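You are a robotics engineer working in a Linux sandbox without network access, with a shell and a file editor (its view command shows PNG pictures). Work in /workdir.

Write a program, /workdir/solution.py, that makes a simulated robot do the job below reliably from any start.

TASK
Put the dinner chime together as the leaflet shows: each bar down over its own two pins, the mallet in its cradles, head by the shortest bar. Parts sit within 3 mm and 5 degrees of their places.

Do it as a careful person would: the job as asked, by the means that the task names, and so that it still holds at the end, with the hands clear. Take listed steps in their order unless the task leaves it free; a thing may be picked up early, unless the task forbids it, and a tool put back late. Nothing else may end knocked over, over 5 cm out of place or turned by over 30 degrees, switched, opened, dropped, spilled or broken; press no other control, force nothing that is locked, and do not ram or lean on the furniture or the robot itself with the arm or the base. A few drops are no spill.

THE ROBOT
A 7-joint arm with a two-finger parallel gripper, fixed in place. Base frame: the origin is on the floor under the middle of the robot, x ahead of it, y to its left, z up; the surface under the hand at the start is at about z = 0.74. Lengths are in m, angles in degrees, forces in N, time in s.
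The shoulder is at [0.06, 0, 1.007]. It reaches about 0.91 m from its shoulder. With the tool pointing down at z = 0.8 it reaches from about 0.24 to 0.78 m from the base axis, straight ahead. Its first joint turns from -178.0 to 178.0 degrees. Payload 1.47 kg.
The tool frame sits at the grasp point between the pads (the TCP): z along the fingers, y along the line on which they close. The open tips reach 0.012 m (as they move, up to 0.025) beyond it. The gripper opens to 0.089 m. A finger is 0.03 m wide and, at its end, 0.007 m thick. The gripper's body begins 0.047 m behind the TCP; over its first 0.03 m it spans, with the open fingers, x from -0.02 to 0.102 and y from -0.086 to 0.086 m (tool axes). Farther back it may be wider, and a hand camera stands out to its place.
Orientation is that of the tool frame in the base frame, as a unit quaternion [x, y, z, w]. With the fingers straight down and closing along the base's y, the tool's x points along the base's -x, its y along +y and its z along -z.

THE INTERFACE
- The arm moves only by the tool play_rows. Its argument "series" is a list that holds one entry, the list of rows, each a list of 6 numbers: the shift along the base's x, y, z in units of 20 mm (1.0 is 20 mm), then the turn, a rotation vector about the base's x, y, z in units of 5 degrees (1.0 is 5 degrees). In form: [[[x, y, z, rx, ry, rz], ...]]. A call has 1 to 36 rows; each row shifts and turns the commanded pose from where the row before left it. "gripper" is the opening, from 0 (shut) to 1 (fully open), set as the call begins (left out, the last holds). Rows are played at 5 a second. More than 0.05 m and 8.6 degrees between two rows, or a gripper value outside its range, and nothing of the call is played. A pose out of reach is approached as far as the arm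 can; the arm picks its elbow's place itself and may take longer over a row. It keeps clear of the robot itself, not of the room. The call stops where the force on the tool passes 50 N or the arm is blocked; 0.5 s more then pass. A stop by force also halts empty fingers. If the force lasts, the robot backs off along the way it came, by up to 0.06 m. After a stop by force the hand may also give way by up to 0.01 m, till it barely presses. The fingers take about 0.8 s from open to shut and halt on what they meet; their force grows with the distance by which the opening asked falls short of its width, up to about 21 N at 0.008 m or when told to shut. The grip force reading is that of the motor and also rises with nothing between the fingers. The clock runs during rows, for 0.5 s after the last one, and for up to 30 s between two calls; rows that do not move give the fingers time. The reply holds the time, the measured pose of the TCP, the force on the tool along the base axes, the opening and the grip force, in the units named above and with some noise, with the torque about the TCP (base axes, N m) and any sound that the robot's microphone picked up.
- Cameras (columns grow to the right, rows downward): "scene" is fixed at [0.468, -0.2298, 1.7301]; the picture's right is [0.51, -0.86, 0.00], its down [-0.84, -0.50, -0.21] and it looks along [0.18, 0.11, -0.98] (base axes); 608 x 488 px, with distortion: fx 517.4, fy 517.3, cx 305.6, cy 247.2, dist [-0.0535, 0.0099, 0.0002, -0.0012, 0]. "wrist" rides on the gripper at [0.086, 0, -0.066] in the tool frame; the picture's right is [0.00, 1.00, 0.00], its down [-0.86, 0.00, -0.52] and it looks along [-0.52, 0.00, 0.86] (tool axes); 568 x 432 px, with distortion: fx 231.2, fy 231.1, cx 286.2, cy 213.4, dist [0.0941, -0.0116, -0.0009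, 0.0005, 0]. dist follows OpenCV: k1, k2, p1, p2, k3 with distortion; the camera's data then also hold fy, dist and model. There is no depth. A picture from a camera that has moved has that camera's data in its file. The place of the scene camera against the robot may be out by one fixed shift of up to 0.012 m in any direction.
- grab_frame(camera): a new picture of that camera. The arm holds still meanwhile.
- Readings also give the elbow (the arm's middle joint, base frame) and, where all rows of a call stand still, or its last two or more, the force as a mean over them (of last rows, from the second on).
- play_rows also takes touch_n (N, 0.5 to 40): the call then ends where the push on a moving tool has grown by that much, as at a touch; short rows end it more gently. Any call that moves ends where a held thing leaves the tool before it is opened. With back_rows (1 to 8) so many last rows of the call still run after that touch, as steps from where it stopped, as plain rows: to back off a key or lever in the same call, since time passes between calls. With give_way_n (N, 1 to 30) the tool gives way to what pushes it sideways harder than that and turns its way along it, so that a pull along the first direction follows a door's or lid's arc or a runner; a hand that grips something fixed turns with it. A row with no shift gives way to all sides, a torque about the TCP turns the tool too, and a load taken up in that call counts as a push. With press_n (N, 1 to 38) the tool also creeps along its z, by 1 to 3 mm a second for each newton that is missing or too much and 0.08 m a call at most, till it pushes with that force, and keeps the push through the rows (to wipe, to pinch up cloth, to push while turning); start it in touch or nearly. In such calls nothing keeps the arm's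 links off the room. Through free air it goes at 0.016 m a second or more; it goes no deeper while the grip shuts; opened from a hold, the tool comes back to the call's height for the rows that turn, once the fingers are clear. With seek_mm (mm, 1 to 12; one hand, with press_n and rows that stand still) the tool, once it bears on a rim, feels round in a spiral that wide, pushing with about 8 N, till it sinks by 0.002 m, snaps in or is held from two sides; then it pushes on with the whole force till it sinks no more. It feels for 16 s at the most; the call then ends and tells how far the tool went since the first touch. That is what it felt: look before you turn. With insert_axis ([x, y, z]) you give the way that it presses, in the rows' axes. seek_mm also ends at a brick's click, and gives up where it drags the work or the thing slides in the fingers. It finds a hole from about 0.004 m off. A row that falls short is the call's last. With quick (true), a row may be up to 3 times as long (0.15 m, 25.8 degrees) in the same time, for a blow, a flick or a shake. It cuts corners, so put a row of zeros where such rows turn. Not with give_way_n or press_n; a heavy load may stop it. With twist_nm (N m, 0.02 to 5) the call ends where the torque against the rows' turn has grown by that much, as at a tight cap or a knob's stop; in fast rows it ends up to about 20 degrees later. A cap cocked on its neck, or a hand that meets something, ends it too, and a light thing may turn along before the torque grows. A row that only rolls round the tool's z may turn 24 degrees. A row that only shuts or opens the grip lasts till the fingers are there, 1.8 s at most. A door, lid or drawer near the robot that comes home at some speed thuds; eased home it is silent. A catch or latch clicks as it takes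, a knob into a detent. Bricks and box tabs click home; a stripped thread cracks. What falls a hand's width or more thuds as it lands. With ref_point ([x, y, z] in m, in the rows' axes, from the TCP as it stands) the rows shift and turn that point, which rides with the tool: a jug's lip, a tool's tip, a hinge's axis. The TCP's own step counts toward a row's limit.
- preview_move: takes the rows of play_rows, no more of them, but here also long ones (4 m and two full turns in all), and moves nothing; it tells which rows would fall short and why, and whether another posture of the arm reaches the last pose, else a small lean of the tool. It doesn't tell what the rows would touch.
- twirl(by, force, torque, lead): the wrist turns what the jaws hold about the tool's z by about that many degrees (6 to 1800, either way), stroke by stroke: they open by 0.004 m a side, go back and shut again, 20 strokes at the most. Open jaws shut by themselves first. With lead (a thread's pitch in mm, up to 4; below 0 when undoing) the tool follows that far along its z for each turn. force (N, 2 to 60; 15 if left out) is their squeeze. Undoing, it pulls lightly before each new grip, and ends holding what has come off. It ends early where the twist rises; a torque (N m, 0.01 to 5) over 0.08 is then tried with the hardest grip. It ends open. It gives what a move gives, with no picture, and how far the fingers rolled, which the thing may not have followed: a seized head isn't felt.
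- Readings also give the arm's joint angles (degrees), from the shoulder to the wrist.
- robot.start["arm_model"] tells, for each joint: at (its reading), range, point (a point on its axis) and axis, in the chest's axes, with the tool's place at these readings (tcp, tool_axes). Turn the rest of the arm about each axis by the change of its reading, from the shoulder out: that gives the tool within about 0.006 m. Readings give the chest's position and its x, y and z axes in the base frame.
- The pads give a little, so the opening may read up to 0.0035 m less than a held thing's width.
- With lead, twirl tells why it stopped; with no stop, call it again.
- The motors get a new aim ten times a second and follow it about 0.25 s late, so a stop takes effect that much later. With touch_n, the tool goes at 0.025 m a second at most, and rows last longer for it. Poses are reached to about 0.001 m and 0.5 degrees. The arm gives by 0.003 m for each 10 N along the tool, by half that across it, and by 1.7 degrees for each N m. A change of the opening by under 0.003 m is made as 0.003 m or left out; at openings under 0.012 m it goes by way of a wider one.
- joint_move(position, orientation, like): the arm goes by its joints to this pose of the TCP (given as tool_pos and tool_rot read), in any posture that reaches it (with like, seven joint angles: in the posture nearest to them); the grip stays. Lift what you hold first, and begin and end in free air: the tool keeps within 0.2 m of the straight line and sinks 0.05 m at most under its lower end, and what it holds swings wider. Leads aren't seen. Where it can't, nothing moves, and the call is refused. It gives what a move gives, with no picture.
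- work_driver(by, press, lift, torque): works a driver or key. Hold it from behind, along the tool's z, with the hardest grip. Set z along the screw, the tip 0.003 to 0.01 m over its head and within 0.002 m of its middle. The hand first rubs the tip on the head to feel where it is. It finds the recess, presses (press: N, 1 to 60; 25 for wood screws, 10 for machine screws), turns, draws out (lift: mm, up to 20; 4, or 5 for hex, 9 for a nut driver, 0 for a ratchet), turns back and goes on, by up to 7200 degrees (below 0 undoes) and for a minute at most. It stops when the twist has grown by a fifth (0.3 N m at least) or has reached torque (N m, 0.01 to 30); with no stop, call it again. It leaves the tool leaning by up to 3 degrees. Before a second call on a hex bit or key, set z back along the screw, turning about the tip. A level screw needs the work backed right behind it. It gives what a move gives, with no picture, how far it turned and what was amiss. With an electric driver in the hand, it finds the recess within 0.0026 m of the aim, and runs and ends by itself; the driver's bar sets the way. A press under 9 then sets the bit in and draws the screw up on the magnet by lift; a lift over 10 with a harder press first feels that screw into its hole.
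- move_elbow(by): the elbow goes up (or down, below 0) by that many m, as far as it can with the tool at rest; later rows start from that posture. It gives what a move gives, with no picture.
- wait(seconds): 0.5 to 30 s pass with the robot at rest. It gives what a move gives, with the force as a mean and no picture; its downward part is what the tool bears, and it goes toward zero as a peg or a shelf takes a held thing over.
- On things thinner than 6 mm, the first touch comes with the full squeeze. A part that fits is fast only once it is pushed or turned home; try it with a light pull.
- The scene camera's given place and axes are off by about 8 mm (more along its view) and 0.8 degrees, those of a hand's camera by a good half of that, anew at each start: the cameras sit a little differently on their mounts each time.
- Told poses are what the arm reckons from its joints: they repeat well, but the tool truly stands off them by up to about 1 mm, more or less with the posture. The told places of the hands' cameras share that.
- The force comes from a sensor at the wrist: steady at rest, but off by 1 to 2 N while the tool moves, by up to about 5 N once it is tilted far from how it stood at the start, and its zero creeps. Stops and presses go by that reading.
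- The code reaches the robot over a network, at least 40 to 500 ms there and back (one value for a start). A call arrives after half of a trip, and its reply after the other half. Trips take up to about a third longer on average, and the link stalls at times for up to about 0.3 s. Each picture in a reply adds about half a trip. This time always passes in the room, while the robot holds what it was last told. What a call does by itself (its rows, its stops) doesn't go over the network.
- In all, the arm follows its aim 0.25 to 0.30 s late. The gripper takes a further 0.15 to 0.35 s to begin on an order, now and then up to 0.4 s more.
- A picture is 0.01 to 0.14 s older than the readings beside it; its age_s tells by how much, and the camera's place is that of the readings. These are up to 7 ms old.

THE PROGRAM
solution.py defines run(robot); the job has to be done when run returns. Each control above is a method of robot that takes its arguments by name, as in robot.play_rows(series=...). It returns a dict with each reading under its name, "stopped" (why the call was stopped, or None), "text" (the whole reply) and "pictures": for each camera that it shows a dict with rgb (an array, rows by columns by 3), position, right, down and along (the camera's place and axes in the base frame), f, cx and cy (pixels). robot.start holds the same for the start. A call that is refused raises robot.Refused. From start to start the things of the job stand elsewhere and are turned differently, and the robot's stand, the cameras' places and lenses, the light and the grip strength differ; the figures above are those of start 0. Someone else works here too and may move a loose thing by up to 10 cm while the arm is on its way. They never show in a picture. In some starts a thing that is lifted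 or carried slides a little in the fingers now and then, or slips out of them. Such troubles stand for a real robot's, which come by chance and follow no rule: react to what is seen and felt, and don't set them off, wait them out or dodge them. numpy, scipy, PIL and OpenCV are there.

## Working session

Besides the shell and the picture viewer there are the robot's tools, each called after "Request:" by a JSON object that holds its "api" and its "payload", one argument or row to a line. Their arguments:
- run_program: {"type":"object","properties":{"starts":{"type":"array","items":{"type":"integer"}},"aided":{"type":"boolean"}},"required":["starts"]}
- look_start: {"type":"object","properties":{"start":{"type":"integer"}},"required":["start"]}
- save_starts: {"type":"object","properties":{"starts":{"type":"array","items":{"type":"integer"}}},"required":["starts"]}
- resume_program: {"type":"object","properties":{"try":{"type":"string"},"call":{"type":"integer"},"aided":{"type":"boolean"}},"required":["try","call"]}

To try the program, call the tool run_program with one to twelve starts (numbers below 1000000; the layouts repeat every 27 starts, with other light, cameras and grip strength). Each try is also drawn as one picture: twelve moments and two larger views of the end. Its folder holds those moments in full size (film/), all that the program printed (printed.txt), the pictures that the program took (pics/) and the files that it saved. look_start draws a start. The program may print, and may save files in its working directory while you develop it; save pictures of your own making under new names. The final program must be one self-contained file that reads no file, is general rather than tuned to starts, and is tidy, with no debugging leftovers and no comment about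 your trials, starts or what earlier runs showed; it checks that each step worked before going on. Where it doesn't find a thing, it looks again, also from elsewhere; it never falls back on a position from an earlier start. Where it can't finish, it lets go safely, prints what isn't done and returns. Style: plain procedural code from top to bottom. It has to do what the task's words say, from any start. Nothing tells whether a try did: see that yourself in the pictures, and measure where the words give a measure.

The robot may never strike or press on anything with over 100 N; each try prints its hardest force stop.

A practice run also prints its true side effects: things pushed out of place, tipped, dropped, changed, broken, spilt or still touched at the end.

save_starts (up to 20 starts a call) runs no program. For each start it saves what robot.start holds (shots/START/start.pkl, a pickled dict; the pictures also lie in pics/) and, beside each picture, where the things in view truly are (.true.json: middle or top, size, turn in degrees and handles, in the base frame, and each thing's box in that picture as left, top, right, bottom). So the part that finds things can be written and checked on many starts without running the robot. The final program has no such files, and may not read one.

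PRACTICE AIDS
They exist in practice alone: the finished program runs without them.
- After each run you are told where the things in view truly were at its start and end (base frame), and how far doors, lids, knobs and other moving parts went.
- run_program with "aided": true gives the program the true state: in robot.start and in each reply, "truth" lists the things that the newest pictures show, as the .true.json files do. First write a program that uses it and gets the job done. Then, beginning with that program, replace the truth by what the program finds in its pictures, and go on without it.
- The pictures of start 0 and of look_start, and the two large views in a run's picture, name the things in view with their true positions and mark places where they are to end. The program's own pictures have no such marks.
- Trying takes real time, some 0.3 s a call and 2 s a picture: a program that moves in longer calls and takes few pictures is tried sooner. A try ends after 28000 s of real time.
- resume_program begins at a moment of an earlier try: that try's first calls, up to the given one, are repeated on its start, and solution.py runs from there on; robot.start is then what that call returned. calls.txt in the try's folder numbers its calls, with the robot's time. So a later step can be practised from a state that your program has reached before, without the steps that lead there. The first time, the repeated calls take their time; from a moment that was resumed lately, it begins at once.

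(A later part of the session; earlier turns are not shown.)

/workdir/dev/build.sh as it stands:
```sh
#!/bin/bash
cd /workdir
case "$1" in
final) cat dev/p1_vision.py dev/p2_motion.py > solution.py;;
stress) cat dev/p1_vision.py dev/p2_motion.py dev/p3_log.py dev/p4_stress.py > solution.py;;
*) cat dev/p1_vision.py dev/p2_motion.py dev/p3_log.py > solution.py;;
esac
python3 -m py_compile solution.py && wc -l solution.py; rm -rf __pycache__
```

```bash
cd /workdir; sed -n 1,330p dev/p2_motion.py
```

```text
# ---------------------------------------------------------------- moving the arm

def attitude(heading, pitch, roll=0.0):
    """Fingers down with the camera toward heading; pitch swings the tips that way, roll swings them to its left."""
    return turn("ZXY", [heading, roll, -pitch]) @ np.diag([1.0, -1, -1, 1])


def angles_of(tool, near):
    """Heading, pitch and roll of the tool, with the heading within half a turn of near."""
    heading, roll, dip = Rotation.from_matrix(tool[:3, :3] * [1, -1, -1]).as_euler("ZXY", degrees=True)
    return np.array([near + wrap(heading - near), -dip, roll])


def azimuth(pose):
    return bearing(pose[:3, 3] - SHOULDER)


def nearer_way(heading, pose):
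    """The heading or its opposite, whichever turns the wrist less at this pose."""
    return azimuth(pose) + wrap(2 * (heading - azimuth(pose))) / 2


def stretch(tool):
    """How far the wrist is from the shoulder."""
    to_shoulder = SHOULDER - tool[:3, 3] + WRIST_BACK * tool[:3, 2]
    along = to_shoulder @ tool[:3, 2]
    return np.hypot(np.linalg.norm(to_shoulder - along * tool[:3, 2]) - WRIST_ASIDE, along)


def within_reach(tool):
    """The pose drawn toward the robot until the arm reaches it."""
    inward = shift(*0.001 * unit((SHOULDER - tool[:3, 3]) * [1, 1, 0]))
    for _ in range(400):
        if stretch(tool) > MOST_STRETCH:
            tool = inward @ tool
    return tool


def strain(tool):
    """How awkward a pose is for the arm, with room to rise from it; infinite where it is out of reach."""
    spare = min(MOST_STRETCH - max(stretch(tool), stretch(shift(z=0.025) @ tool)), stretch(tool) - LEAST_STRETCH)
    wrist_turn = abs(wrap(bearing(tool[:3, 0]) - azimuth(tool)))
    if spare < 0.002 or wrist_turn > MOST_TWIST:
        return np.inf
    return max(0.012 - spare, 0) / 0.005 + (wrist_turn / 90) ** 3


def note_readings(reply):
    tool = shift(*reply["tool_pos"])
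    tool[:3, :3] = Rotation.from_quat(reply["tool_rot"]).as_matrix()
    state.update(tool=tool, heading=angles_of(tool, state["heading"])[0], opening=reply["opening"],
                 joints=np.array(reply["joint angles"]))


def play(rows, **options):
    """Play rows, and tell whether they all ran as asked."""
    for first in range(0, len(rows), 36):
        try:
            reply = state["robot"].play_rows(series=[rows[first:first + 36]], **options)
        except state["robot"].Refused as refusal:
            print("a move was refused:", refusal)
            return False
        note_readings(reply)
        if reply["stopped"] or "out of reach" in reply["text"]:
            return False
    return True


def move(goal, step=0.03, unwind=False, **options):
    """Go straight to a pose of the tool, or as near as the arm reaches, and tell whether it got there."""
    start = state["tool"]
    first = angles_of(start, state["heading"])
    last = angles_of(goal, azimuth(goal) if unwind else first[0])
    way = goal[:3, 3] - start[:3, 3]
    count = int(np.ceil(max(np.linalg.norm(way) / step, np.linalg.norm(last - first) / 6, 1)))
    poses = [start] + [within_reach(shift(*start[:3, 3] + share * way) @ attitude(*first + share * (last - first)))
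                       for share in np.linspace(0, 1, count + 1)[1:]]
    rows = [[*(after[:3, 3] - before[:3, 3]) / 0.02,
             *Rotation.from_matrix(after[:3, :3] @ before[:3, :3].T).as_rotvec(degrees=True) / 5]
            for before, after in zip(poses, poses[1:])]
    state["heading"] = (first[0] + last[0]) / 2
    rows += [[0] * 6] * max(2, 6 - count)
    return play(np.array(rows).tolist(), **options) and np.linalg.norm((state["tool"] - poses[-1])[:3, 3]) < 0.005


def feel_toward(goal, touch=4, **options):
    """Go gently to a pose, or until something is touched twice; one touch may be no more than a jolt."""
    return any(move(goal, 0.005, touch_n=touch, **options) for _ in range(2))


def rise(by):
    return move(shift(z=by) @ state["tool"], 0.012)


def set_opening(opening):
    play([[0.0] * 6] * 3, gripper=min(opening / FULL_OPENING, 1.0))


def at_clear_height(tool):
    """The pose, raised if need be so that the fingers and what they hold pass over everything."""
    points = np.vstack([finger_points(width, side) for width in (0.0, FULL_OPENING) for side in (-1, 1)])
    if state["in_hand"] is not None:
        part, pose = state["in_hand"]
        radius = HEAD_RADIUS if part == MALLET else BAR_THICK / 2
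        points = np.vstack([points, carry(pose, [[end * LENGTHS[part] / 2, 0, -radius] for end in (-1, 1)])])
    return shift(z=max(state["table"] + CLEAR_HEIGHT - carry(tool, points)[:, 2].min(), 0)) @ tool


def travel(goal, **options):
    """Go up to a clear height, then over to above the goal. Tells whether it got there."""
    raised = at_clear_height(state["tool"])
    if raised[2, 3] > state["tool"][2, 3] + 0.003 and not move(raised, 0.015):
        return False
    return move(at_clear_height(goal), unwind=True, **options)


def is_above(goal):
    """Whether the tool stands nearly over a pose, and is turned nearly like it."""
    return np.linalg.norm((goal - state["tool"])[:2, 3]) < 0.012 and goal[:3, 0] @ state["tool"][:3, 0] > 0.98


def relax_arm():
    """If the arm has wound itself up, give it its natural posture back, high above the table."""
    place = shift(0.42, -0.15, state["table"] + 0.28)
    tool = place @ attitude(azimuth(place), 0)
    winding = state["joints"][::2] - [azimuth(state["tool"]), 0, 0, 0]
    if np.abs(winding).max() > 60 and travel(tool):
        try:
            note_readings(state["robot"].joint_move(
                position=tool[:3, 3].tolist(), orientation=Rotation.from_matrix(tool[:3, :3]).as_quat().tolist(),
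                like=[float(azimuth(place)), 0, 0, 105, 0, 75, 0]))
        except state["robot"].Refused as refusal:
            print("the arm keeps its posture:", refusal)


def view_from_above(point, heading, height=0.12):
    """A wrist picture of a place, taken with the hand open and a little short of it."""
    place = shift(point[0], point[1], state["table"] + height) @ turn("z", heading)
    travel(place @ shift(x=-0.03) @ attitude(0, USUAL_PITCH), gripper=1.0)
    return look()


def view_along(pose):
    """A wrist picture of a part, with the hand turned along it the nearer way."""
    height = np.clip(pose[2, 3] - state["table"] + 0.10, 0.12, 0.16)
    return view_from_above(pose[:3, 3], nearer_way(bearing(pose[:3, 0]), pose), height)


def look(camera="wrist"):
    picture = state["robot"].grab_frame(camera=camera)["pictures"][camera]
    return make_view(picture, state["opening"] if camera == "wrist" else None)


def stand_back():
    """Take the hand away from the work, out of the scene camera's way."""
    place = shift(0.26, 0.30, state["table"] + 0.25)
    return travel(place @ attitude(azimuth(place), 0), gripper=1.0)


# ---------------------------------------------------------------- looking for things

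def search_views(around):
    """Pictures from one place after another, for as long as the caller wants more."""
    if around is not None:
        yield view_from_above(around[:3, 3], azimuth(around), 0.19)
    yield look("scene")
    for x, y in ((0.62, -0.40), (0.62, -0.15), (0.62, 0.10), (0.42, 0.05), (0.42, -0.20), (0.40, -0.45)):
        yield view_from_above((x, y), azimuth(shift(x, y)), 0.17)
    stand_back()
    yield look("scene")


def calibrate():
    """Find the box, and from three views of it the error of the wrist camera's mount. Tells whether that worked."""
    for view in itertools.chain([state["first_view"]], search_views(None), search_views(None)):
        box, views, boxes = find_box(view), [], []
        for aside, height in ((-50, 0.12), (0, 0.15), (50, 0.12)):
            if box is not None:
                views.append(view_from_above(box[:3, 3], azimuth(box) + aside, height))
                box = find_box(views[-1])
                boxes.append(box)
        measured = None if box is None else measure_mount(views, boxes)
        if measured is not None:
            state.update(mount_error=measured[0], box=measured[1], table=measured[1][2, 3])
            for earlier in views:
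                state["last_seen"].update(find_parts(dict(earlier, camera=earlier["told"] @ measured[0], exact=True)))
            return True
    return False


def update_box(view, hidden=range(MALLET)):
    """Measure the box anew in a wrist picture, not relying on the felts of hidden bars. Tells whether it was seen.

    A picture that shows little of the box can only confirm that it stands where it stood.
    """
    covered = state["seated"] | set(hidden)
    fits = [fit_box(view, state["box"], covered, (3, 2, 2))]
    if fits[0][1] < 0.85:
        starts = [start for start in (state["box"], find_box(view)) if start is not None]
        fits += [fit_box(view, start @ shift(y=aside), covered, (6, 3, 2, 2))
                 for start in starts for aside in (0, -0.006, 0.006)]
    box, share = best_of(fits)
    moved = np.linalg.norm((box - state["box"])[:2, 3]) > 0.008
    if share > (0.6 if moved else 0.75):
        state["box"] = box
    return share > (0.6 if moved else 0.4)


def locate_box():
    """A wrist picture from above the box, wherever it now is."""
    guesses = itertools.chain([state["box"]], map(find_box, search_views(state["box"])))
    for guess in (guess for guess in guesses if guess is not None):
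        view = view_from_above(guess[:3, 3], azimuth(guess), 0.14)
        if update_box(view):
            return view
    return None


def guesses_at(part):
    """Places where a part may be, the likeliest first."""
    last_seen = state["last_seen"].get(part)
    yield last_seen if last_seen is not None else find_parts(state["first_view"]).get(part)
    for view in search_views(last_seen):
        yield find_parts(view).get(part)


def locate(part):
    """Bring the camera above a part and measure it and its neighbours from there."""
    for guess in (guess for guess in guesses_at(part) if guess is not None):
        view = view_along(guess)
        if over_box(guess[:3, 3], 0.05):
            update_box(view)
        state["nearby"] = find_parts(view)
        state["last_seen"].update(state["nearby"])
        if part in state["nearby"]:
            return state["nearby"][part]
    return None


def refit(view, part, pose):
    """The pose of a part that is expected within a few millimetres, or None if it is not there."""
    height, roll, tilt = (0.001, 1e-4, 0.015) if part == MALLET else (0.004, 0.01 + abs(pose[2, 1]) / 4, 0.05)
    pose, share = fit(view, pose, part_outline(part), [0.005, 0.005, height, roll, tilt, 0.05], (7, 4, 3, 2, 2))
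    return pose if share > 0.62 else None


def measure_in_hand(view):
    """Measure how the part lies between the fingers; it may have slid or tipped. Tells whether it was seen."""
    part, expected = state["in_hand"]
    spreads, fits = [0.008, 0.002, 0.0003 if part == MALLET else 0.003, 1e-4, 0.1, 0.02], []
    for tip, slide in itertools.product((0, 10, -10, 22, -22, 35, -35), (0, 0.009, -0.009, 0.02, -0.02)):
        pivot = shift(z=0.018)
        start = state["tool"] @ pivot @ turn("y", tip) @ np.linalg.inv(pivot) @ expected @ shift(x=slide)
        pose, share = fit(view, start, part_outline(part), spreads, (8, 5, 3, 2, 2))
        fits.append((pose, share - 0.1 * bool(tip or slide)))
        if share > 0.82:
            break
    pose, share = best_of(fits)
    if share > 0.6:
        state["in_hand"] = part, np.linalg.inv(state["tool"]) @ pose
        state["last_seen"][part] = pose
    return share > 0.6


def off_seat(part, pose):
    """How far a part is from its place: the worse of its two supported points, sideways and in height."""
    place = np.linalg.inv(seat(state["box"], part)) @ pose
    if part != MALLET and place[0, 0] < 0:
        place = place @ turn("z", 180)
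    points = np.array([[side * HOLE_SHARE * LENGTHS[part], 0, 0] for side in (-1, 1)])
    errors = carry(place, points) - points
    return np.linalg.norm(errors[:, :2], axis=1).max(), np.abs(errors[:, 2]).max()


def is_seated(view, part):
    """Whether a part is seen in its place. The pins leave a bar no play, but the mallet may lie too far along."""
    pose = refit(view, part, seat(state["box"], part))
    if pose is None:
        return False
    sideways, height = off_seat(part, pose)
    return sideways < (0.0022 if part == MALLET else 0.004) and height < 0.006


def still_seated():
    """Look over the parts that were set in; one that is in doubt gets a look from straight above."""
    view = locate_box()
    if view is None:
        return set()
    return {part for part in state["seated"]
            if is_seated(view, part) or is_seated(view_along(seat(state["box"], part)), part)}


# ---------------------------------------------------------------- planning grips

def width_of(part):
    return 2 * SHAFT_RADIUS if part == MALLET else BAR_WIDTH


def obstacles(part, others):
    """What the hand has to stay above, as the middle of a top face with half its length and width."""
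    box = state["box"]
    blocks = [(shift(z=state["table"]), 9, 9), (box @ shift(z=BOX_TOP), BOX_X, BOX_Y)]
    blocks += [(box @ shift(x, CRADLES_Y, CRADLE_TOP), 0.006, 0.013) for x in CRADLES_X]
    for bar, side in itertools.product(range(MALLET), (-1, 1)):
        pin = box @ shift(SLOTS_X[bar], SLOTS_Y + side * HOLE_SHARE * LENGTHS[bar])
        blocks += [(pin @ shift(z=FELT_TOP), FELT_X, FELT_Y), (pin @ shift(z=PIN_TOP), 0.003, 0.003)]
    others = {**others, **{other: seat(box, other) for other in state["seated"]}}
    for other, pose in others.items():
        if other == MALLET != part:
            blocks += [(pose @ shift(z=SHAFT_RADIUS), LENGTHS[MALLET] / 2, SHAFT_RADIUS),
                       (pose @ shift(HEAD_X, 0, HEAD_RADIUS), HEAD_RADIUS, HEAD_RADIUS)]
        elif other != part:
            blocks.append((pose @ shift(z=BAR_THICK / 2), LENGTHS[other] / 2, BAR_WIDTH / 2))
    return [(np.linalg.inv(pose), half_x, half_y) for pose, half_x, half_y in blocks]


def rest_under(part, pose):
    """The two supports of a part that lies on a rest, in the same form as the obstacles."""
    x, z, half = (REST_CRADLES_X, SHAFT_RADIUS, 0.011) if part == MALLET else (STRIPS_X, -BAR_THICK / 2, 0.06)
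    return [(np.linalg.inv(pose @ shift(side * x, 0, z)), 0.008, half) for side in (-1, 1)]


@functools.lru_cache(maxsize=None)
def hand_points(*openings):
    """Points all over the hand in the tool frame, with the fingers at each of these openings."""
    return np.array([[x, side * (opening / 2 + out), tip_length(opening) - back]
                     for opening in openings for back, thick in [(0.006, 0.0075), (0.018, 0.0085)] + FINGER_SHAPE
                     for x in np.linspace(-FINGER_HALF, FINGER_HALF, 7) for out in (0, thick / 2, thick)
                     for side in (-1, 1)] + HAND_BODY)
```

```bash
cd /workdir; sed -n 331,600p dev/p2_motion.py; cat dev/p3_log.py
```

```text
def lift_needed(tool, openings, blocks, margin=0.001):
    """How much higher the hand would have to be to stay a millimetre above all the blocks, widened by a margin."""
    points, lift = carry(tool, hand_points(*openings)), 0.0
    for inverse, half_x, half_y in blocks:
        x, y, z = carry(inverse, points).T
        lift = np.max(0.001 - z[(np.abs(x) < half_x + margin) & (np.abs(y) < half_y + margin)], initial=lift)
    return lift


def grip_on(part, offset, pitch, depth):
    """The tool in the frame of a part that points the hand's way, with the pads' lower corner depth below it."""
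    corner = -np.copysign(FINGER_HALF, pitch)
    return (shift(offset + corner * (1 - abs(pitch) / 45), 0, -depth) @ attitude(0, pitch)
            @ shift(-corner, 0, -tip_length(width_of(part))))


def plan_placing(part, in_hand, target):
    """The best way to lay the held part on a target pose: its cost, and the part's spin that leaves it the same."""
    if part == MALLET:
        spins = [(abs(roll) / 8, turn("x", roll)) for roll in range(-35, 36, 5)]
    else:
        spins = [(0, np.eye(4)), (0, turn("z", 180))]
    tools = [target @ spin @ np.linalg.inv(in_hand) for _, spin in spins]
    blocks = obstacles(part, {})
    for cost, index in sorted((cost + strain(tools[index]), index) for index, (cost, _) in enumerate(spins)):
        if cost < np.inf:
            lift = lift_needed(tools[index], (width_of(part), width_of(part) + 0.008), blocks)
            if lift < (0.002 if part == MALLET else 0.005):
                return cost + lift / 0.002, spins[index][1]
    return np.inf, None


def plan_grip(part, pose, variant):
    """The best grip that takes a part from this pose and also sets it in its place.

    Gives the tool's pose, the opening to come down with, and the part's pose in the hand.
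    """
    blocks = obstacles(part, state["nearby"])
    if not on_table(part, pose) and not over_box(pose[:3, 3], 0.05):
        blocks += rest_under(part, pose)
    if part == MALLET:
        depth, slack, usual, offsets = 0.009, 0.005, -0.012, np.arange(-0.062, 0.055, 0.01)
        skews = [(abs(roll) / 5, turn("x", roll)) for roll in range(-30, 31, 10)]
    else:
        depth, slack, usual, offsets = 0.008, 0.006, 0.0, np.linspace(-1, 1, 17) * (LENGTHS[part] / 2 - 0.017)
        skews = [(abs(yaw) / 1.5, turn("z", yaw)) for yaw in range(-32, 33, 4)]
    if is_canted(part, pose):
        cant = np.degrees(np.arcsin(pose[2, 1]))
        skews = [(abs(roll) / 4, turn("x", roll) @ shift(z=-abs(roll) / 6000))
                 for roll in np.linspace(-cant, cant, 9)]
    usual += (0, 0.012, -0.012, 0, 0.03, -0.03)[variant]
    choices = sorted((abs(pitch - USUAL_PITCH) / 10 + abs(offset - usual) / 0.012 + skews[skew][0], pitch, offset, skew)
                     for pitch in range(-10, 46, 5) for offset in offsets for skew in range(len(skews)))
    best = np.inf, None
    for (cost, pitch, offset, skew), way in itertools.product(choices, (1, -1)):
        if cost >= best[0]:
            break
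        along, grip = shift(x=offset) @ turn("z", 90 - 90 * way), grip_on(part, 0, pitch, depth)
        tool = pose @ along @ skews[skew][1] @ grip
        cost += strain(tool)
        if cost >= best[0]:
            continue
        wide, narrow = width_of(part) + 0.04 * abs(skews[skew][1][1, 0]) + np.array([0.016, 0.008])
        lift = lift_needed(tool, (width_of(part), narrow), blocks)
        if lift > slack:
            continue
        cramped = sum(lift_needed(tool, (width_of(part), opening), blocks, 0.004) > lift + 0.001
                      for opening in (wide, narrow))
        in_hand = np.linalg.inv(along @ shift(z=lift) @ grip)
        cost += lift / 0.002 + 1.5 * cramped ** 2 + plan_placing(part, in_hand, seat(state["box"], part))[0]
        if cost < best[0]:
            best = cost, (shift(z=lift) @ tool, narrow if cramped else wide, in_hand)
    return best[1]


# ---------------------------------------------------------------- picking and placing

def holding(part):
    return abs(state["opening"] - width_of(part)) < 0.004


def held_pose():
    return state["tool"] @ state["in_hand"][1]


def let_go(part):
    """Open just wide enough, and draw the fingers straight up."""
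    state["last_seen"][part], state["in_hand"] = held_pose(), None
    if state["opening"] > LEAST_HELD:
        set_opening(state["opening"] + 0.008)
    rise(0.04)


def drag_clear(part, pose, variant):
    """Press lightly on a fallen part that the fingers do not get round, and draw it to where there is room."""
    x, y, _ = carry(np.linalg.inv(state["box"]), pose[:3, 3])
    if on_table(part, pose) and variant % 2 and not over_box(pose[:3, 3], 0.07):
        away = azimuth(pose) + 180
    elif on_table(part, pose):
        away = bearing(state["box"][:3, :3] @ ([x, 0, 0] if abs(x) - BOX_X > abs(y) - BOX_Y else [0, y, 0]))
    elif is_canted(part, pose):
        away = bearing(pose[:3, 1] * pose[2, 1])
    else:
        return
    step = turn("z", away)[:3, 0]
    spot = carry(pose, [0.03 if part == MALLET else 0, 0, 0]) + 0.008 * step
    tool = shift(*spot) @ shift(z=half_height(part, pose) + tip_length(0.0)) @ attitude(nearer_way(away, pose), 0)
    if strain(tool) < np.inf and travel(tool, gripper=0.0):
        feel_toward(shift(z=-0.003) @ tool, 2)
        if state["tool"][2, 3] < tool[2, 3] + 0.004:
            move(shift(*0.035 * step) @ state["tool"], 0.003, press_n=4)
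        rise(0.04)


def pick(part, pose, variant):
    """Come down on a part, looking again on the way, and lift it. Tells whether it is in the hand."""
    for height in (0.05, 0.03):
        plan = plan_grip(part, pose, variant)
        if plan is None:
            print(f"no grip reaches the {NAMES[part]}")
            drag_clear(part, pose, variant)
            return False
        tool, opening, in_hand = plan
        if not (is_above(tool) or travel(tool, gripper=opening / FULL_OPENING)):
            return False
        if not feel_toward(shift(z=height) @ tool, gripper=opening / FULL_OPENING):
            return False
        pose = refit(look(), part, pose)
        if pose is None:
            print(f"the {NAMES[part]} is not where it was")
            return False
        state["last_seen"][part] = pose
    feel_toward(tool)
    seen = refit(look(), part, pose)
    if seen is None or np.linalg.norm((seen - pose)[:2, 3]) > 0.004:
        print(f"the {NAMES[part]} is not where it was")
        return False
    if state["tool"][2, 3] - tool[2, 3] > 0.005:
        print(f"the fingers did not get down round the {NAMES[part]}")
        drag_clear(part, pose, variant)
        return False
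    set_opening(0.0)
    state["in_hand"] = part, np.linalg.inv(state["tool"]) @ tool @ in_hand
    state["home"].setdefault(part, held_pose())
    return holding(part) and rise(0.025) and check_load(part, False)


def check_load(part, with_box=True):
    """Measure the held part and the box anew, and tell whether both were seen."""
    if not holding(part):
        print(f"the {NAMES[part]} slipped out of the fingers")
        return False
    view = look()
    if not measure_in_hand(view) or with_box and not update_box(view, [part]):
        print(f"the {NAMES[part]} or the box is not to be seen")
        return False
    return True


def line_up(part):
    """Bring the held part just over its place, by the wrist picture. Gives the tool's pose that sets it in."""
    for tolerance in np.linspace(0.0004, 0.0018, 8):
        place, in_hand = seat(state["box"], part), state["in_hand"][1]
        spin = plan_placing(part, in_hand, place)[1]
        if spin is None:
            print(f"the {NAMES[part]} cannot be set in as it lies in the hand")
            return None
        tool = place @ spin @ np.linalg.inv(in_hand)
        sideways, height = off_seat(part, held_pose())
        if sideways < tolerance and height < HOVER + 0.004:
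            return tool
        if is_above(tool):
            feel_toward(shift(z=HOVER) @ tool)
        else:
            travel(tool)
        if not check_load(part):
            return None
    print(f"the {NAMES[part]} does not come into line")
    return None


def set_in(part):
    """Lower the held part into its place until it touches. Tells whether it is seen to be down."""
    for touch, tolerance in ((3, 0.0011), (5, 0.0015), (8, 0.002)):
        tool = line_up(part)
        if tool is None:
            return False
        feel_toward(shift(z=-0.003) @ tool, touch)
        if not check_load(part):
            return False
        sideways, height = off_seat(part, held_pose())
        if sideways < (tolerance if part == MALLET else 0.003) and height < 0.007:
            return True
        rise(max(HOVER - height, 0.005))
        if not check_load(part):
            return False
    print(f"the {NAMES[part]} does not go down")
    return False


def put_back(part):
    """Lay what the hand still holds where it first lay, or right below if the arm does not get there."""
    set_opening(0.0)
    tools = [state["home"][part] @ turn("z", spin) @ np.linalg.inv(state["in_hand"][1]) for spin in (0, 180)]
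    tool = within_reach(min(tools, key=lambda pose: abs(wrap(bearing(pose[:3, 0]) - azimuth(pose)))))
    there = state["opening"] < LEAST_HELD or is_above(tool) or travel(tool)
    if state["opening"] > LEAST_HELD:
        drop = state["tool"][2, 3] - (tool[2, 3] - 0.004 if there else state["table"])
        feel_toward(shift(z=-drop) @ state["tool"], 3)
    let_go(part)


def fit_part(part, variant):
    """One attempt at getting a part to its place. Tells whether it is seen to sit there.

    A bar that was taken up canted, and any part that does not go in, is laid down for a fresh grip.
    """
    if variant and locate_box() is None:
        print("the box is not to be found")
        return False
    relax_arm()
    pose = locate(part)
    if pose is None:
        print(f"the {NAMES[part]} is not to be found")
        return False
    if off_seat(part, pose)[0] < 0.005 and is_seated(look(), part):
        return True
    if pick(part, pose, variant) and not is_canted(part, pose) and set_in(part):
        let_go(part)
        view = look()
        return update_box(view, [part]) and is_seated(view, part)
    if state["in_hand"] is not None:
        put_back(part)
    return False


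def run(robot):
    start = robot.start
    state.update(robot=robot, table=0.74, box=None, seated=set(), last_seen={}, nearby={}, home={}, in_hand=None,
                 mount_error=np.eye(4), heading=azimuth(shift(*start["tool_pos"])) - start["joint angles"][6])
    note_readings(start)
    state["first_view"] = make_view(start["pictures"]["scene"])
    state["mount"] = np.linalg.inv(state["tool"]) @ make_view(start["pictures"]["wrist"])["told"]

    if calibrate():
        for _ in range(3):
            for part in range(len(NAMES)):
                if part not in state["seated"] and any(fit_part(part, variant) for variant in range(6)):
                    state["seated"].add(part)
            state["seated"] = still_seated()
            if len(state["seated"]) == len(NAMES):
                break
    else:
        print("the box is not to be found")

    stand_back()
    missing = [name for part, name in enumerate(NAMES) if part not in state["seated"]]
    print("not done: " + ", ".join(missing) if missing else "the dinner chime is together")


# ================================================================ DEV LOGGING
import pickle as _pk, time as _tm, functools as _ft
_run = run
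import builtins as _b
_log = []
def print(*a):
    if not _log: _log.append(open("log.txt", "w", buffering=1))
    _b.print(*a, file=_log[0])
    if isinstance(a[0], str) and a[0].startswith(("not done", "the dinner")): _b.print(*a)
def _fmt(v):
    if isinstance(v, np.ndarray) and v.shape == (4, 4):
        if v[2, 2] < 0: a = angles_of(v, 0)
        else: a = Rotation.from_matrix(v[:3, :3]).as_euler("ZYX", degrees=True)
        return "<%.4f %.4f %.4f | %.1f %.1f %.1f>" % (*v[:3, 3], *a)
    if isinstance(v, dict) and "rgb" in v: return "view"
    if isinstance(v, dict): return "{" + ", ".join("%s:%s" % (k, _fmt(x)) for k, x in v.items()) + "}"
    if isinstance(v, (tuple, list)): return "(" + ", ".join(map(_fmt, v)) + ")"
    if isinstance(v, float): return "%.4f" % v
    return str(v)
class _R:
    def __init__(s, r): s.r = r; s.start = r.start; s.Refused = r.Refused; s.n = 0; s.truth = {}
    def tr(s, r):
        for t in r.get("truth", []):
            old = s.truth.get(t["name"]); new = (t["centre"], t["yaw"], t["tilt"])
            if old is None or np.abs(np.array(old[0]) - new[0]).max() > 0.0015 or abs(old[1] - new[1]) > 1.5 or abs(old[2]-new[2])>1.5:
                print("      TRUTH", t["name"], new); s.truth[t["name"]] = new
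    def play_rows(s, **k):
        r = s.r.play_rows(**k); s.n += 1
        extra = [l for l in r['text'].split('\n') if not l.split(':')[0] in ('time_s','tool_pos','tool_rot','ft_force','mean force','torque','opening','grip_force','joint angles','elbow','chest position','chest axes',"joints allow a turn about the tool's z of",'taken')]
        t = shift(*r["tool_pos"]); t[:3, :3] = Rotation.from_quat(r["tool_rot"]).as_matrix()
        print("    #%d t%.0f rows%d" % (s.n, r["time_s"], len(k["series"][0])), {a: round(float(b), 2) for a, b in k.items() if a != "series"}, _fmt(t), "F", r.get("mean force", r["ft_force"]), "op", r["opening"], "J", np.round(r["joint angles"]).astype(int).tolist(), extra or "")
        return r
    def grab_frame(s, **k):
        r = s.r.grab_frame(**k); s.n += 1
        st = {a: b for a, b in state.items() if a not in ("robot", "first_view")}
        pic = dict(r["pictures"][k["camera"]]); rgb = pic.pop("rgb")
        cv2.imwrite("v%03d.png" % s.n, np.asarray(rgb)[..., ::-1])
        _pk.dump(dict(pic=pic, state=st, truth=r.get("truth"), camera=k["camera"]), open("v%03d.pkl" % s.n, "wb"))
        print("    #%d picture" % s.n, k["camera"]); s.tr(r)
        return r
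    def __getattr__(s, a):
        def f(**k):
            r = getattr(s.r, a)(**k); s.n += 1; print("    #%d" % s.n, a, r["tool_pos"], np.round(r["joint angles"]).tolist(), r["stopped"]); return r
        return f
def _wrap(name, enter=False, post=None):
    f = globals()[name]
    def g(*a, **k):
        if enter: print(">>", name, _fmt(a))
        t = _tm.process_time(); r = f(*a, **k)
        print("  " + name, "=", _fmt(r), post() if post else "", "(%.1fs)" % (_tm.process_time() - t))
        return r
    globals()[name] = g
for _n in ("fit_part", "pick", "set_in", "put_back"): _wrap(_n, True)
for _n in ("find_box", "find_parts", "plan_grip", "refit", "measure_mount", "off_seat", "is_seated"): _wrap(_n)
_wrap("update_box", post=lambda: _fmt(state["box"]))
_wrap("measure_in_hand", post=lambda: _fmt(state["in_hand"][1][:3, 3].tolist()) + " tip %.1f " % np.degrees(np.arcsin(state["in_hand"][1][2, 0])) + _fmt(state["tool"] @ state["in_hand"][1]))
def run(robot):
    r = _R(robot); r.tr(robot.start); _run(r)
for _n in ("drag_clear",): _wrap(_n, True)
```

```bash
cd /workdir; dev/build.sh; cat dev/merr5.py; cat dev/merr.py; cat dev/score.py; cat dev/tv.py
```

```text
1173 solution.py
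# replay every carry of a part from its first picture
exec(open('/workdir/dev/tv.py').read()); exec(open('/workdir/dev/p2_motion.py').read())
import glob,re,os
from multiprocessing import Pool
def job(d):
    run=os.path.basename(d); L=open(d+'/log.txt').read().split('\n'); carries=[]
    for l in L:
        m=re.match(r'\s+#(\d+) picture',l)
        if m: n=int(m[1])
        if l.startswith('>> fit_part'): part=int(l[13]); var=int(l[16]); carries.append((part,var,[]))
        if l.startswith('  measure_in_hand'): carries[-1][2].append(n)
    out=[]
    for part,var,ns in carries:
        ih=None
        if (part==4)!=(sys.argv[1]=='m'): continue
        for k,n in enumerate(ns):
            v,T=ld(run,n)
            if ih: state['in_hand']=ih
            ok=measure_in_hand(v); ih=state['in_hand']; p=held_pose()
            if TN[part] not in T: continue
            e=p[:3,:3].T@(p[:3,3]-T[TN[part]]['centre'])*1e3
            out.append((run,n,k,var,ok,np.sign(ih[1][0,0]),*e))
    return out
ds=[d for p in sys.argv[2:] for d in sorted(glob.glob('/workdir/runs/'+p+'*')) if os.path.exists(d+'/log.txt')]
R=sum(Pool(2).map(job,ds),[]); A=np.array([r[2:] for r in R],float)
for w in (1,-1):
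    B=A[(A[:,3]==w)&(A[:,2]>0)&(A[:,0]>0)]; print(w,len(B),'median',np.median(B[:,4:],0).round(2),'p90',np.percentile(abs(B[:,4:]),90,axis=0).round(2))
seen=set()
for r in R:
    if (not r[4] or abs(r[6])>2.2 or abs(r[8])>5) and r[0] not in seen: print(r[:5],np.round(r[5:],1)); seen.add(r[0])
# mallet's end error along / across, from the truth beside the last pictures and my own box yaw
exec(open('/workdir/dev/tv.py').read()); exec(open('/workdir/dev/p2_motion.py').read())
import glob,re,os
for pat in sys.argv[1:]:
  for d in sorted(glob.glob('/workdir/runs/'+pat+'*')):
    if not os.path.exists(d+'/log.txt'): continue
    run=os.path.basename(d); L=open(d+'/log.txt').read().split('\n'); n=None; rec=[]; tip=None
    for i,l in enumerate(L):
        m=re.match(r'\s+#(\d+) picture',l)
        if m: n=int(m[1])
        if l.startswith('>> fit_part'): part=int(l[13])
        if l.startswith('  measure_in_hand') and part==4: tip=l.split('True')[-1].split('<')[0]; hv=n
        if l.startswith('  is_seated = True') and L[i-2].startswith('  refit') and ' 0.80' in L[i-2][24:33].replace('0.799','0.80').replace('0.7998','0.80') and part==4:
            p=[float(x) for x in re.findall(r'-?\d+\.\d+',L[i-2])[:6]]; rec.append((n,p))
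    out=[]
    for n,p in rec:
        v,T=ld(run,n)
        if TN[4] not in T: continue
        update_box(v,[4]); b=state['box']; loc=carry(np.linalg.inv(b),p[:3])
        if abs(loc[1]+0.092)>.01: continue
        tr=b[:3,:3].T@(np.array(T[TN[4]]['centre'])-T['dinner chime box']['centre'])
        out.append('#%d seen %.1f true %.1f,%.1f'%(n,loc[0]*1e3,tr[0]*1e3,tr[1]*1e3+92))
    print(run,tip,out[-2:])
import sys,glob,re,os
K=[('slipped','S'),('forced drop','D'),('no grip','g'),('did not get down','b'),('not where it was','w'),('not to be found','F'),('not to be seen','v'),('does not go down','d'),('cannot be set','c'),('come into line','l'),('refused','R'),('keeps its','P')]
for pat in sys.argv[1:]:
  for d in sorted(glob.glob('/workdir/runs/'+pat+'*'),key=lambda s:(s[:-len(s.split('_')[-1])],int(s.split('start')[-1]))):
    if not os.path.exists(d+'/log.txt'): continue
    L=open(d+'/log.txt').read().split('\n'); o=''; last=None
    for l in L:
        if l.startswith('>> fit_part'):
            o+=(' %s:'%l[13] if l[13]!=last else ','); last=l[13]
        elif l.startswith('>> drag'): o+='~'
        elif 'out of reach' in l: o+='O'
        elif 'left the tool' in l: o+='L'
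        elif l and l[0].isalpha(): o+=next((c for k,c in K if k in l),' '+l[:24] if l.startswith('not') else ' OK' if l.startswith('the dinner') else '?')
    print(os.path.basename(d),o)
import pickle,json,time,sys
exec(open('/workdir/dev/p1_vision.py').read())
TN=['longest chime bar','long chime bar','short chime bar','shortest chime bar','chime mallet']
def reset():
    mount=shift(0.0864,0,-0.0664); mount[:3,:3]=np.array([[0,1,0],[-.8561,0,-.5167],[-.5167,0,.8561]]).T
    state.update(table=0.74,box=None,seated=set(),mount=mount,mount_error=np.eye(4))
reset()
def lv(f,op=0.0887):
    r=pickle.load(open(f,'rb')); k=list(r['pictures'])[-1]
    return make_view(r['pictures'][k],r.get('opening',op) if k=='wrist' else None),r
def err(pose,t,part):
    if pose is None: return 'NONE'
    d=(pose[:3,3]-t['centre'])*1000
    a=bearing(pose[:3,0])-t['yaw']
    if part=='box': d[2]+=32.5; a=wrap(a)
    elif part==MALLET: a=wrap(a)
    else: a=(a-90+90)%180-90
    return '%.0f,%.0f,%.0f/%.1f'%(*d,a)+('!!!' if np.hypot(*d[:2])>35 or abs(a)>5 else '')
def draw(view,items,sc=2):
    im=view['rgb'].copy(); im[view['clear']==0]=im[view['clear']==0]*0.6+[0,0,80]
    im=cv2.resize(np.clip(im*1.2,0,255).astype(np.uint8),None,fx=sc,fy=sc,interpolation=cv2.INTER_CUBIC)
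    for pose,fn in items:
        if pose is None: continue
        e=trace(view,pose,fn,2)
        o=fn(carry(np.linalg.inv(pose),view['camera'][:3,3]))
        for p in project(view,carry(pose,o[:,:3])): cv2.circle(im,tuple(((p+.5)*sc-.5).round().astype(int)),1,(255,0,255),-1)
        if e:
            for p,m in zip(project(view,carry(pose,e['places'])),misses(e,pose)):
                if abs(m)<.8: cv2.circle(im,tuple(((p+.5)*sc-.5).round().astype(int)),1,(0,255,0),-1)
    return im
def sheet(ims,cols,out='/workdir/dev/a.png'):
    h=max(i.shape[0] for i in ims); w=max(i.shape[1] for i in ims)
    ims=[np.pad(i,((0,h-i.shape[0]),(0,w-i.shape[1]),(0,0))) for i in ims]
    while len(ims)%cols: ims.append(ims[0]*0)
    cv2.imwrite(out,np.vstack([np.hstack(ims[i:i+cols]) for i in range(0,len(ims),cols)])[...,::-1])

def find_part(v,p): return find_mallet(v) if p==4 else find_bars(v).get(p)
def find_bar(v,p): return find_bars(v).get(p)
def ld(run,n,setstate=True):
    import glob
    d=glob.glob(f'/workdir/runs/{run:03d}_*')[0] if isinstance(run,int) else '/workdir/runs/'+run
    r=pickle.load(open(f'{d}/v{n:03d}.pkl','rb')); pic=dict(r['pic'],rgb=cv2.imread(f'{d}/v{n:03d}.png')[...,::-1].copy())
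    if setstate: state.update(r['state'])
    v=make_view(pic,state['opening'] if r['camera']=='wrist' else None)
    return v,{t['name']:t for t in r['truth'] or []}
def fm(v):
    if v is None: return 'None'
    a=Rotation.from_matrix(v[:3,:3]).as_euler('ZYX',degrees=True)
    return "<%.4f %.4f %.4f | %.1f %.1f %.1f>" % (*v[:3, 3], *a)
```

Request:
{"api": "run_program", "payload": {
  "starts": [28,30,32,34,36,38,39,13,9,10,35,22],
  "aided": true
}}

```text
start 28: the program ran to its end; ended at 247 s after 148 calls; force stops 0; side effects: none; picture: runs/013_start28/film.png
truly, at the start (base frame, m): dinner chime box middle [0.602, -0.194, 0.772], turned -93.0 degrees; longest chime bar middle [0.632, -0.468, 0.756], turned -101.0 degrees; long chime bar middle [0.667, 0.01, 0.756], turned -95.0 degrees; short chime bar middle [0.645, -0.4, 0.756], turned -101.0 degrees; shortest chime bar middle [0.673, 0.08, 0.756], turned -95.0 degrees; chime mallet middle [0.373, -0.378, 0.75], turned 73.0 degrees; left bar rest middle [0.67, 0.045, 0.746], turned -95.0 degrees
truly, at the end (base frame, m): dinner chime box middle [0.602, -0.194, 0.772], turned -93.0 degrees; longest chime bar middle [0.626, -0.126, 0.794], turned -93.0 degrees; long chime bar middle [0.623, -0.172, 0.794], turned -93.0 degrees; short chime bar middle [0.621, -0.218, 0.794], turned -93.0 degrees; shortest chime bar middle [0.619, -0.264, 0.794], turned -93.0 degrees; chime mallet middle [0.51, -0.191, 0.8], turned -93.0 degrees
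the dinner chime is together

start 30: the program ran to its end; ended at 238 s after 160 calls; force stops 0; side effects: none; picture: runs/013_start30/film.png
truly, at the start (base frame, m): dinner chime box middle [0.651, -0.229, 0.772], turned -79.0 degrees; longest chime bar middle [0.627, -0.524, 0.756], turned -112.0 degrees; long chime bar middle [0.636, -0.037, 0.756], turned -80.0 degrees; short chime bar middle [0.653, -0.459, 0.756], turned -112.0 degrees; shortest chime bar middle [0.624, 0.032, 0.756], turned -80.0 degrees; chime mallet middle [0.523, -0.465, 0.763], turned -112.0 degrees; left bar rest middle [0.63, -0.002, 0.746], turned -80.0 degrees
truly, at the end (base frame, m): dinner chime box middle [0.651, -0.229, 0.772], turned -79.0 degrees; longest chime bar middle [0.658, -0.158, 0.794], turned -80.0 degrees; long chime bar middle [0.667, -0.203, 0.794], turned -80.0 degrees; short chime bar middle [0.674, -0.248, 0.794], turned -79.0 degrees; shortest chime bar middle [0.684, -0.294, 0.794], turned -79.0 degrees; chime mallet middle [0.561, -0.247, 0.8], turned -79.0 degrees
the dinner chime is together

start 32: the program ran to its end; ended at 293 s after 144 calls; force stops 0; side effects: none; picture: runs/013_start32/film.png
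truly, at the start (base frame, m): dinner chime box middle [0.497, -0.173, 0.772], turned 177.0 degrees; longest chime bar middle [0.7, -0.462, 0.756], turned -82.0 degrees; long chime bar middle [0.652, 0.026, 0.756], turned -115.0 degrees; short chime bar middle [0.69, -0.393, 0.756], turned -82.0 degrees; shortest chime bar middle [0.682, 0.09, 0.756], turned -115.0 degrees; chime mallet middle [0.581, -0.464, 0.763], turned -82.0 degrees; right bar rest middle [0.65, -0.434, 0.754], turned -82.0 degrees
truly, at the end (base frame, m): dinner chime box middle [0.497, -0.173, 0.772], turned 177.0 degrees; longest chime bar middle [0.566, -0.197, 0.794], turned 177.0 degrees; long chime bar middle [0.52, -0.195, 0.794], turned 177.0 degrees; short chime bar middle [0.474, -0.192, 0.794], turned 177.0 degrees; shortest chime bar middle [0.428, -0.19, 0.794], turned 177.0 degrees; chime mallet middle [0.503, -0.081, 0.8], turned 177.0 degrees
the dinner chime is together

start 34: the program ran to its end; ended at 261 s after 160 calls; force stops 0; side effects: none; picture: runs/013_start34/film.png
truly, at the start (base frame, m): dinner chime box middle [0.656, -0.131, 0.772], turned -86.0 degrees; longest chime bar middle [0.755, -0.392, 0.756], turned -72.0 degrees; long chime bar middle [0.699, 0.045, 0.756], turned -73.0 degrees; short chime bar middle [0.733, -0.326, 0.756], turned -72.0 degrees; shortest chime bar middle [0.678, 0.112, 0.756], turned -73.0 degrees; chime mallet middle [0.445, -0.273, 0.75], turned 127.0 degrees
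truly, at the end (base frame, m): dinner chime box middle [0.656, -0.131, 0.772], turned -86.0 degrees; longest chime bar middle [0.672, -0.06, 0.794], turned -86.0 degrees; long chime bar middle [0.675, -0.107, 0.794], turned -86.0 degrees; short chime bar middle [0.678, -0.153, 0.794], turned -86.0 degrees; shortest chime bar middle [0.682, -0.2, 0.794], turned -86.0 degrees; chime mallet middle [0.564, -0.138, 0.8], turned -86.0 degrees
the dinner chime is together

start 36: the program ran to its end; ended at 200 s after 126 calls; force stops 0; side effects: none; picture: runs/013_start36/film.png
truly, at the start (base frame, m): dinner chime box middle [0.657, -0.237, 0.772], turned -92.0 degrees; longest chime bar middle [0.54, -0.491, 0.756], turned -84.0 degrees; long chime bar middle [0.593, 0.001, 0.756], turned -100.0 degrees; short chime bar middle [0.533, -0.422, 0.756], turned -84.0 degrees; shortest chime bar middle [0.605, 0.07, 0.756], turned -100.0 degrees; chime mallet middle [0.42, -0.488, 0.763], turned -84.0 degrees; right bar rest middle [0.491, -0.461, 0.754], turned -84.0 degrees
truly, at the end (base frame, m): dinner chime box middle [0.657, -0.237, 0.772], turned -92.0 degrees; longest chime bar middle [0.681, -0.169, 0.794], turned -92.0 degrees; long chime bar middle [0.679, -0.214, 0.794], turned -92.0 degrees; short chime bar middle [0.677, -0.261, 0.794], turned -92.0 degrees; shortest chime bar middle [0.675, -0.307, 0.794], turned -93.0 degrees; chime mallet middle [0.566, -0.234, 0.8], turned -93.0 degrees
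the dinner chime is together

start 38: the program ran to its end; ended at 229 s after 136 calls; force stops 0; side effects: none; picture: runs/013_start38/film.png
truly, at the start (base frame, m): dinner chime box middle [0.698, -0.171, 0.772], turned 83.0 degrees; longest chime bar middle [0.718, -0.446, 0.756], turned -79.0 degrees; long chime bar middle [0.664, 0.039, 0.756], turned -111.0 degrees; short chime bar middle [0.704, -0.377, 0.756], turned -79.0 degrees; shortest chime bar middle [0.689, 0.104, 0.756], turned -111.0 degrees; chime mallet middle [0.442, -0.486, 0.75], turned -105.0 degrees; left bar rest middle [0.676, 0.072, 0.746], turned -111.0 degrees
truly, at the end (base frame, m): dinner chime box middle [0.698, -0.171, 0.772], turned 83.0 degrees; longest chime bar middle [0.671, -0.237, 0.794], turned -97.0 degrees; long chime bar middle [0.676, -0.191, 0.794], turned -98.0 degrees; short chime bar middle [0.682, -0.146, 0.794], turned -97.0 degrees; shortest chime bar middle [0.687, -0.1, 0.794], turned -97.0 degrees; chime mallet middle [0.79, -0.182, 0.8], turned 83.0 degrees
the dinner chime is together

start 39: the program ran to its end; ended at 215 s after 139 calls; force stops 0; side effects: none; picture: runs/013_start39/film.png
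truly, at the start (base frame, m): dinner chime box middle [0.569, -0.333, 0.772], turned 90.0 degrees; longest chime bar middle [0.673, -0.609, 0.756], turned -79.0 degrees; long chime bar middle [0.484, -0.165, 0.756], turned -93.0 degrees; short chime bar middle [0.659, -0.54, 0.756], turned -79.0 degrees; shortest chime bar middle [0.488, -0.096, 0.756], turned -93.0 degrees; chime mallet middle [0.404, -0.603, 0.75], turned 67.0 degrees; left bar rest middle [0.486, -0.13, 0.746], turned -93.0 degrees
truly, at the end (base frame, m): dinner chime box middle [0.569, -0.333, 0.772], turned 90.0 degrees; longest chime bar middle [0.55, -0.403, 0.794], turned -90.0 degrees; long chime bar middle [0.55, -0.356, 0.794], turned -89.0 degrees; short chime bar middle [0.549, -0.31, 0.794], turned -90.0 degrees; shortest chime bar middle [0.549, -0.264, 0.794], turned -90.0 degrees; chime mallet middle [0.662, -0.332, 0.8], turned 90.0 degrees
the dinner chime is together

start 13: the program ran to its end; ended at 319 s after 181 calls; force stops 0; side effects: none; picture: runs/013_start13/film.png
truly, at the start (base frame, m): dinner chime box middle [0.662, -0.231, 0.772], turned 0.0 degrees; longest chime bar middle [0.675, -0.478, 0.756], turned -92.0 degrees; long chime bar middle [0.588, -0.049, 0.756], turned -69.0 degrees; short chime bar middle [0.677, -0.408, 0.756], turned -92.0 degrees; shortest chime bar middle [0.563, 0.017, 0.756], turned -69.0 degrees; chime mallet middle [0.557, -0.458, 0.763], turned -92.0 degrees
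truly, at the end (base frame, m): dinner chime box middle [0.662, -0.231, 0.772], turned 0.0 degrees; longest chime bar middle [0.594, -0.212, 0.794], turned -180.0 degrees; long chime bar middle [0.64, -0.211, 0.794], turned -180.0 degrees; short chime bar middle [0.686, -0.21, 0.794], turned -180.0 degrees; shortest chime bar middle [0.732, -0.21, 0.794], turned 180.0 degrees; chime mallet middle [0.663, -0.323, 0.8], turned 0.0 degrees
the dinner chime is together

start 9: the program ran to its end; ended at 221 s after 127 calls; force stops 0; side effects: none; picture: runs/013_start9/film.png
truly, at the start (base frame, m): dinner chime box middle [0.657, -0.237, 0.772], turned -92.0 degrees; longest chime bar middle [0.54, -0.491, 0.756], turned -84.0 degrees; long chime bar middle [0.593, 0.001, 0.756], turned -100.0 degrees; short chime bar middle [0.533, -0.422, 0.756], turned -84.0 degrees; shortest chime bar middle [0.605, 0.07, 0.756], turned -100.0 degrees; chime mallet middle [0.42, -0.488, 0.763], turned -84.0 degrees; left bar rest middle [0.599, 0.035, 0.746], turned -100.0 degrees
truly, at the end (base frame, m): dinner chime box middle [0.658, -0.237, 0.772], turned -92.0 degrees; longest chime bar middle [0.681, -0.168, 0.794], turned -92.0 degrees; long chime bar middle [0.679, -0.214, 0.794], turned -92.0 degrees; short chime bar middle [0.677, -0.26, 0.794], turned -92.0 degrees; shortest chime bar middle [0.675, -0.307, 0.794], turned -92.0 degrees; chime mallet middle [0.566, -0.233, 0.8], turned -93.0 degrees
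the dinner chime is together

start 10: the program ran to its end; ended at 234 s after 132 calls; force stops 0; side effects: none; picture: runs/013_start10/film.png
truly, at the start (base frame, m): dinner chime box middle [0.587, -0.182, 0.772], turned -94.0 degrees; longest chime bar middle [0.608, -0.453, 0.756], turned -66.0 degrees; long chime bar middle [0.649, 0.043, 0.756], turned -58.0 degrees; short chime bar middle [0.58, -0.389, 0.756], turned -67.0 degrees; shortest chime bar middle [0.613, 0.103, 0.756], turned -58.0 degrees; chime mallet middle [0.493, -0.486, 0.763], turned -67.0 degrees; right bar rest middle [0.553, -0.439, 0.754], turned -66.0 degrees; leaflet middle [0.876, -0.307, 0.873], turned -102.0 degrees
truly, at the end (base frame, m): dinner chime box middle [0.587, -0.182, 0.772], turned -94.0 degrees; longest chime bar middle [0.612, -0.114, 0.794], turned -94.0 degrees; long chime bar middle [0.609, -0.16, 0.794], turned -94.0 degrees; short chime bar middle [0.607, -0.207, 0.794], turned -94.0 degrees; shortest chime bar middle [0.604, -0.251, 0.794], turned -94.0 degrees; chime mallet middle [0.496, -0.176, 0.8], turned -94.0 degrees
the dinner chime is together

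start 35: the program ran to its end; ended at 220 s after 131 calls; force stops 0; side effects: none; picture: runs/013_start35/film.png
truly, at the start (base frame, m): dinner chime box middle [0.564, -0.171, 0.772], turned -81.0 degrees; longest chime bar middle [0.578, -0.426, 0.756], turned -92.0 degrees; long chime bar middle [0.653, 0.038, 0.756], turned -126.0 degrees; short chime bar middle [0.58, -0.356, 0.756], turned -92.0 degrees; shortest chime bar middle [0.695, 0.095, 0.756], turned -126.0 degrees; chime mallet middle [0.46, -0.406, 0.763], turned -92.0 degrees; right bar rest middle [0.534, -0.389, 0.754], turned -92.0 degrees
truly, at the end (base frame, m): dinner chime box middle [0.564, -0.171, 0.772], turned -81.0 degrees; longest chime bar middle [0.574, -0.1, 0.794], turned -81.0 degrees; long chime bar middle [0.581, -0.145, 0.794], turned -82.0 degrees; short chime bar middle [0.587, -0.19, 0.794], turned -81.0 degrees; shortest chime bar middle [0.595, -0.236, 0.794], turned -81.0 degrees; chime mallet middle [0.473, -0.186, 0.8], turned -81.0 degrees
the dinner chime is together

start 22: the program ran to its end; ended at 241 s after 142 calls; force stops 0; side effects: none; picture: runs/013_start22/film.png
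truly, at the start (base frame, m): dinner chime box middle [0.671, -0.265, 0.772], turned -86.0 degrees; longest chime bar middle [0.737, -0.545, 0.756], turned -98.0 degrees; long chime bar middle [0.663, -0.082, 0.756], turned -109.0 degrees; short chime bar middle [0.747, -0.476, 0.756], turned -98.0 degrees; shortest chime bar middle [0.686, -0.016, 0.756], turned -109.0 degrees; chime mallet middle [0.435, -0.519, 0.75], turned -68.0 degrees
truly, at the end (base frame, m): dinner chime box middle [0.671, -0.265, 0.772], turned -86.0 degrees; longest chime bar middle [0.686, -0.195, 0.794], turned -86.0 degrees; long chime bar middle [0.69, -0.241, 0.794], turned -86.0 degrees; short chime bar middle [0.693, -0.287, 0.794], turned -86.0 degrees; shortest chime bar middle [0.697, -0.333, 0.794], turned -86.0 degrees; chime mallet middle [0.58, -0.272, 0.8], turned -86.0 degrees
the dinner chime is together
```

```bash
cd /workdir; ls runs/013_start28 | grep -v '^v'; cat runs/013_start28/printed.txt; python3 dev/score.py 013_; python3 dev/merr.py 013_; python3 dev/merr5.py m 013_
```

```text
calls.txt
film
film.png
log.txt
pics
printed.txt
solution.py
the dinner chime is together
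013_start9  0: 1: 2: 3: 4: OK
013_start10  0: 1: 2: 3: 4: OK
013_start13  0: 1: 2:LS,, 3: 4: OK
013_start22  0: 1: 2:L, 3: 4: OK
013_start28  0: 1:LS, 2: 3: 4: OK
013_start30  0: 1: 2:L,L, 3: 4: OK
013_start32  0: 1: 2: 3: 4: OK
013_start34  0: 1: 2: 3: 4:L,L, OK
013_start35  0: 1: 2: 3: 4: OK
013_start36  0: 1: 2: 3: 4: OK
013_start38  0: 1: 2: 3: 4: OK
013_start39  0: 1: 2: 3: 4: OK
013_start10  (0.0047, -0.0001, 0.0244) tip 23.4  ['#129 seen -0.2 true -0.4,0.8', '#131 seen 0.3 true -0.3,0.8']
013_start13  (0.0054, 0.0001, 0.0249) tip 22.7  ['#176 seen 0.7 true 0.6,-0.0', '#180 seen 1.8 true 0.8,0.0']
013_start22  (0.0047, 0.0003, 0.0258) tip 26.5  ['#139 seen 0.3 true 1.1,0.8', '#141 seen 1.0 true 1.1,0.7']
013_start28  (-0.0161, 0.0002, 0.0145) tip -27.0  ['#145 seen 0.9 true 1.5,-0.0', '#147 seen 0.9 true 1.6,-0.0']
013_start30  (0.0055, 0.0003, 0.0241) tip 23.8  ['#157 seen 0.5 true 0.6,0.2', '#159 seen 1.1 true 0.7,0.2']
013_start32  (-0.0135, -0.0009, 0.0161) tip -5.3  ['#139 seen -0.0 true -0.3,-0.2', '#143 seen 0.9 true -0.2,-0.2']
013_start34  (-0.0250, -0.0002, 0.0109) tip -25.5  ['#157 seen 0.7 true 1.0,-0.3', '#159 seen 0.4 true 1.0,-0.3']
013_start35  (0.0054, 0.0006, 0.0238) tip 23.3  ['#128 seen 0.4 true 1.3,-0.2', '#130 seen 1.0 true 1.4,-0.2']
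013_start36  (0.0047, -0.0007, 0.0244) tip 22.4  ['#123 seen 0.2 true 1.1,1.0', '#125 seen 0.7 true 1.2,1.0']
013_start38  (0.0050, 0.0003, 0.0246) tip 18.0  ['#131 seen -0.0 true 0.7,-0.7', '#135 seen 0.9 true 0.6,-0.7']
013_start39  (-0.0162, 0.0004, 0.0137) tip -25.7  ['#136 seen 0.5 true 0.0,-1.0', '#138 seen 0.4 true -0.1,-1.0']
013_start9  (0.0053, 0.0002, 0.0252) tip 23.1  ['#124 seen 0.2 true 0.3,-0.1', '#126 seen 0.1 true 0.4,-0.1']
1 24 median [-0.12 -0.19 -0.19] p90 [0.7  0.75 4.74]
-1 14 median [ 0.12 -0.11 -0.04] p90 [0.6  1.03 0.54]
('013_start36', 112, 0, 0, np.True_) [ 1.  -0.3  0.6 -6.6]
('013_start39', 125, 0, 0, np.True_) [-1.  -2.2 -0.3  0.3]
```

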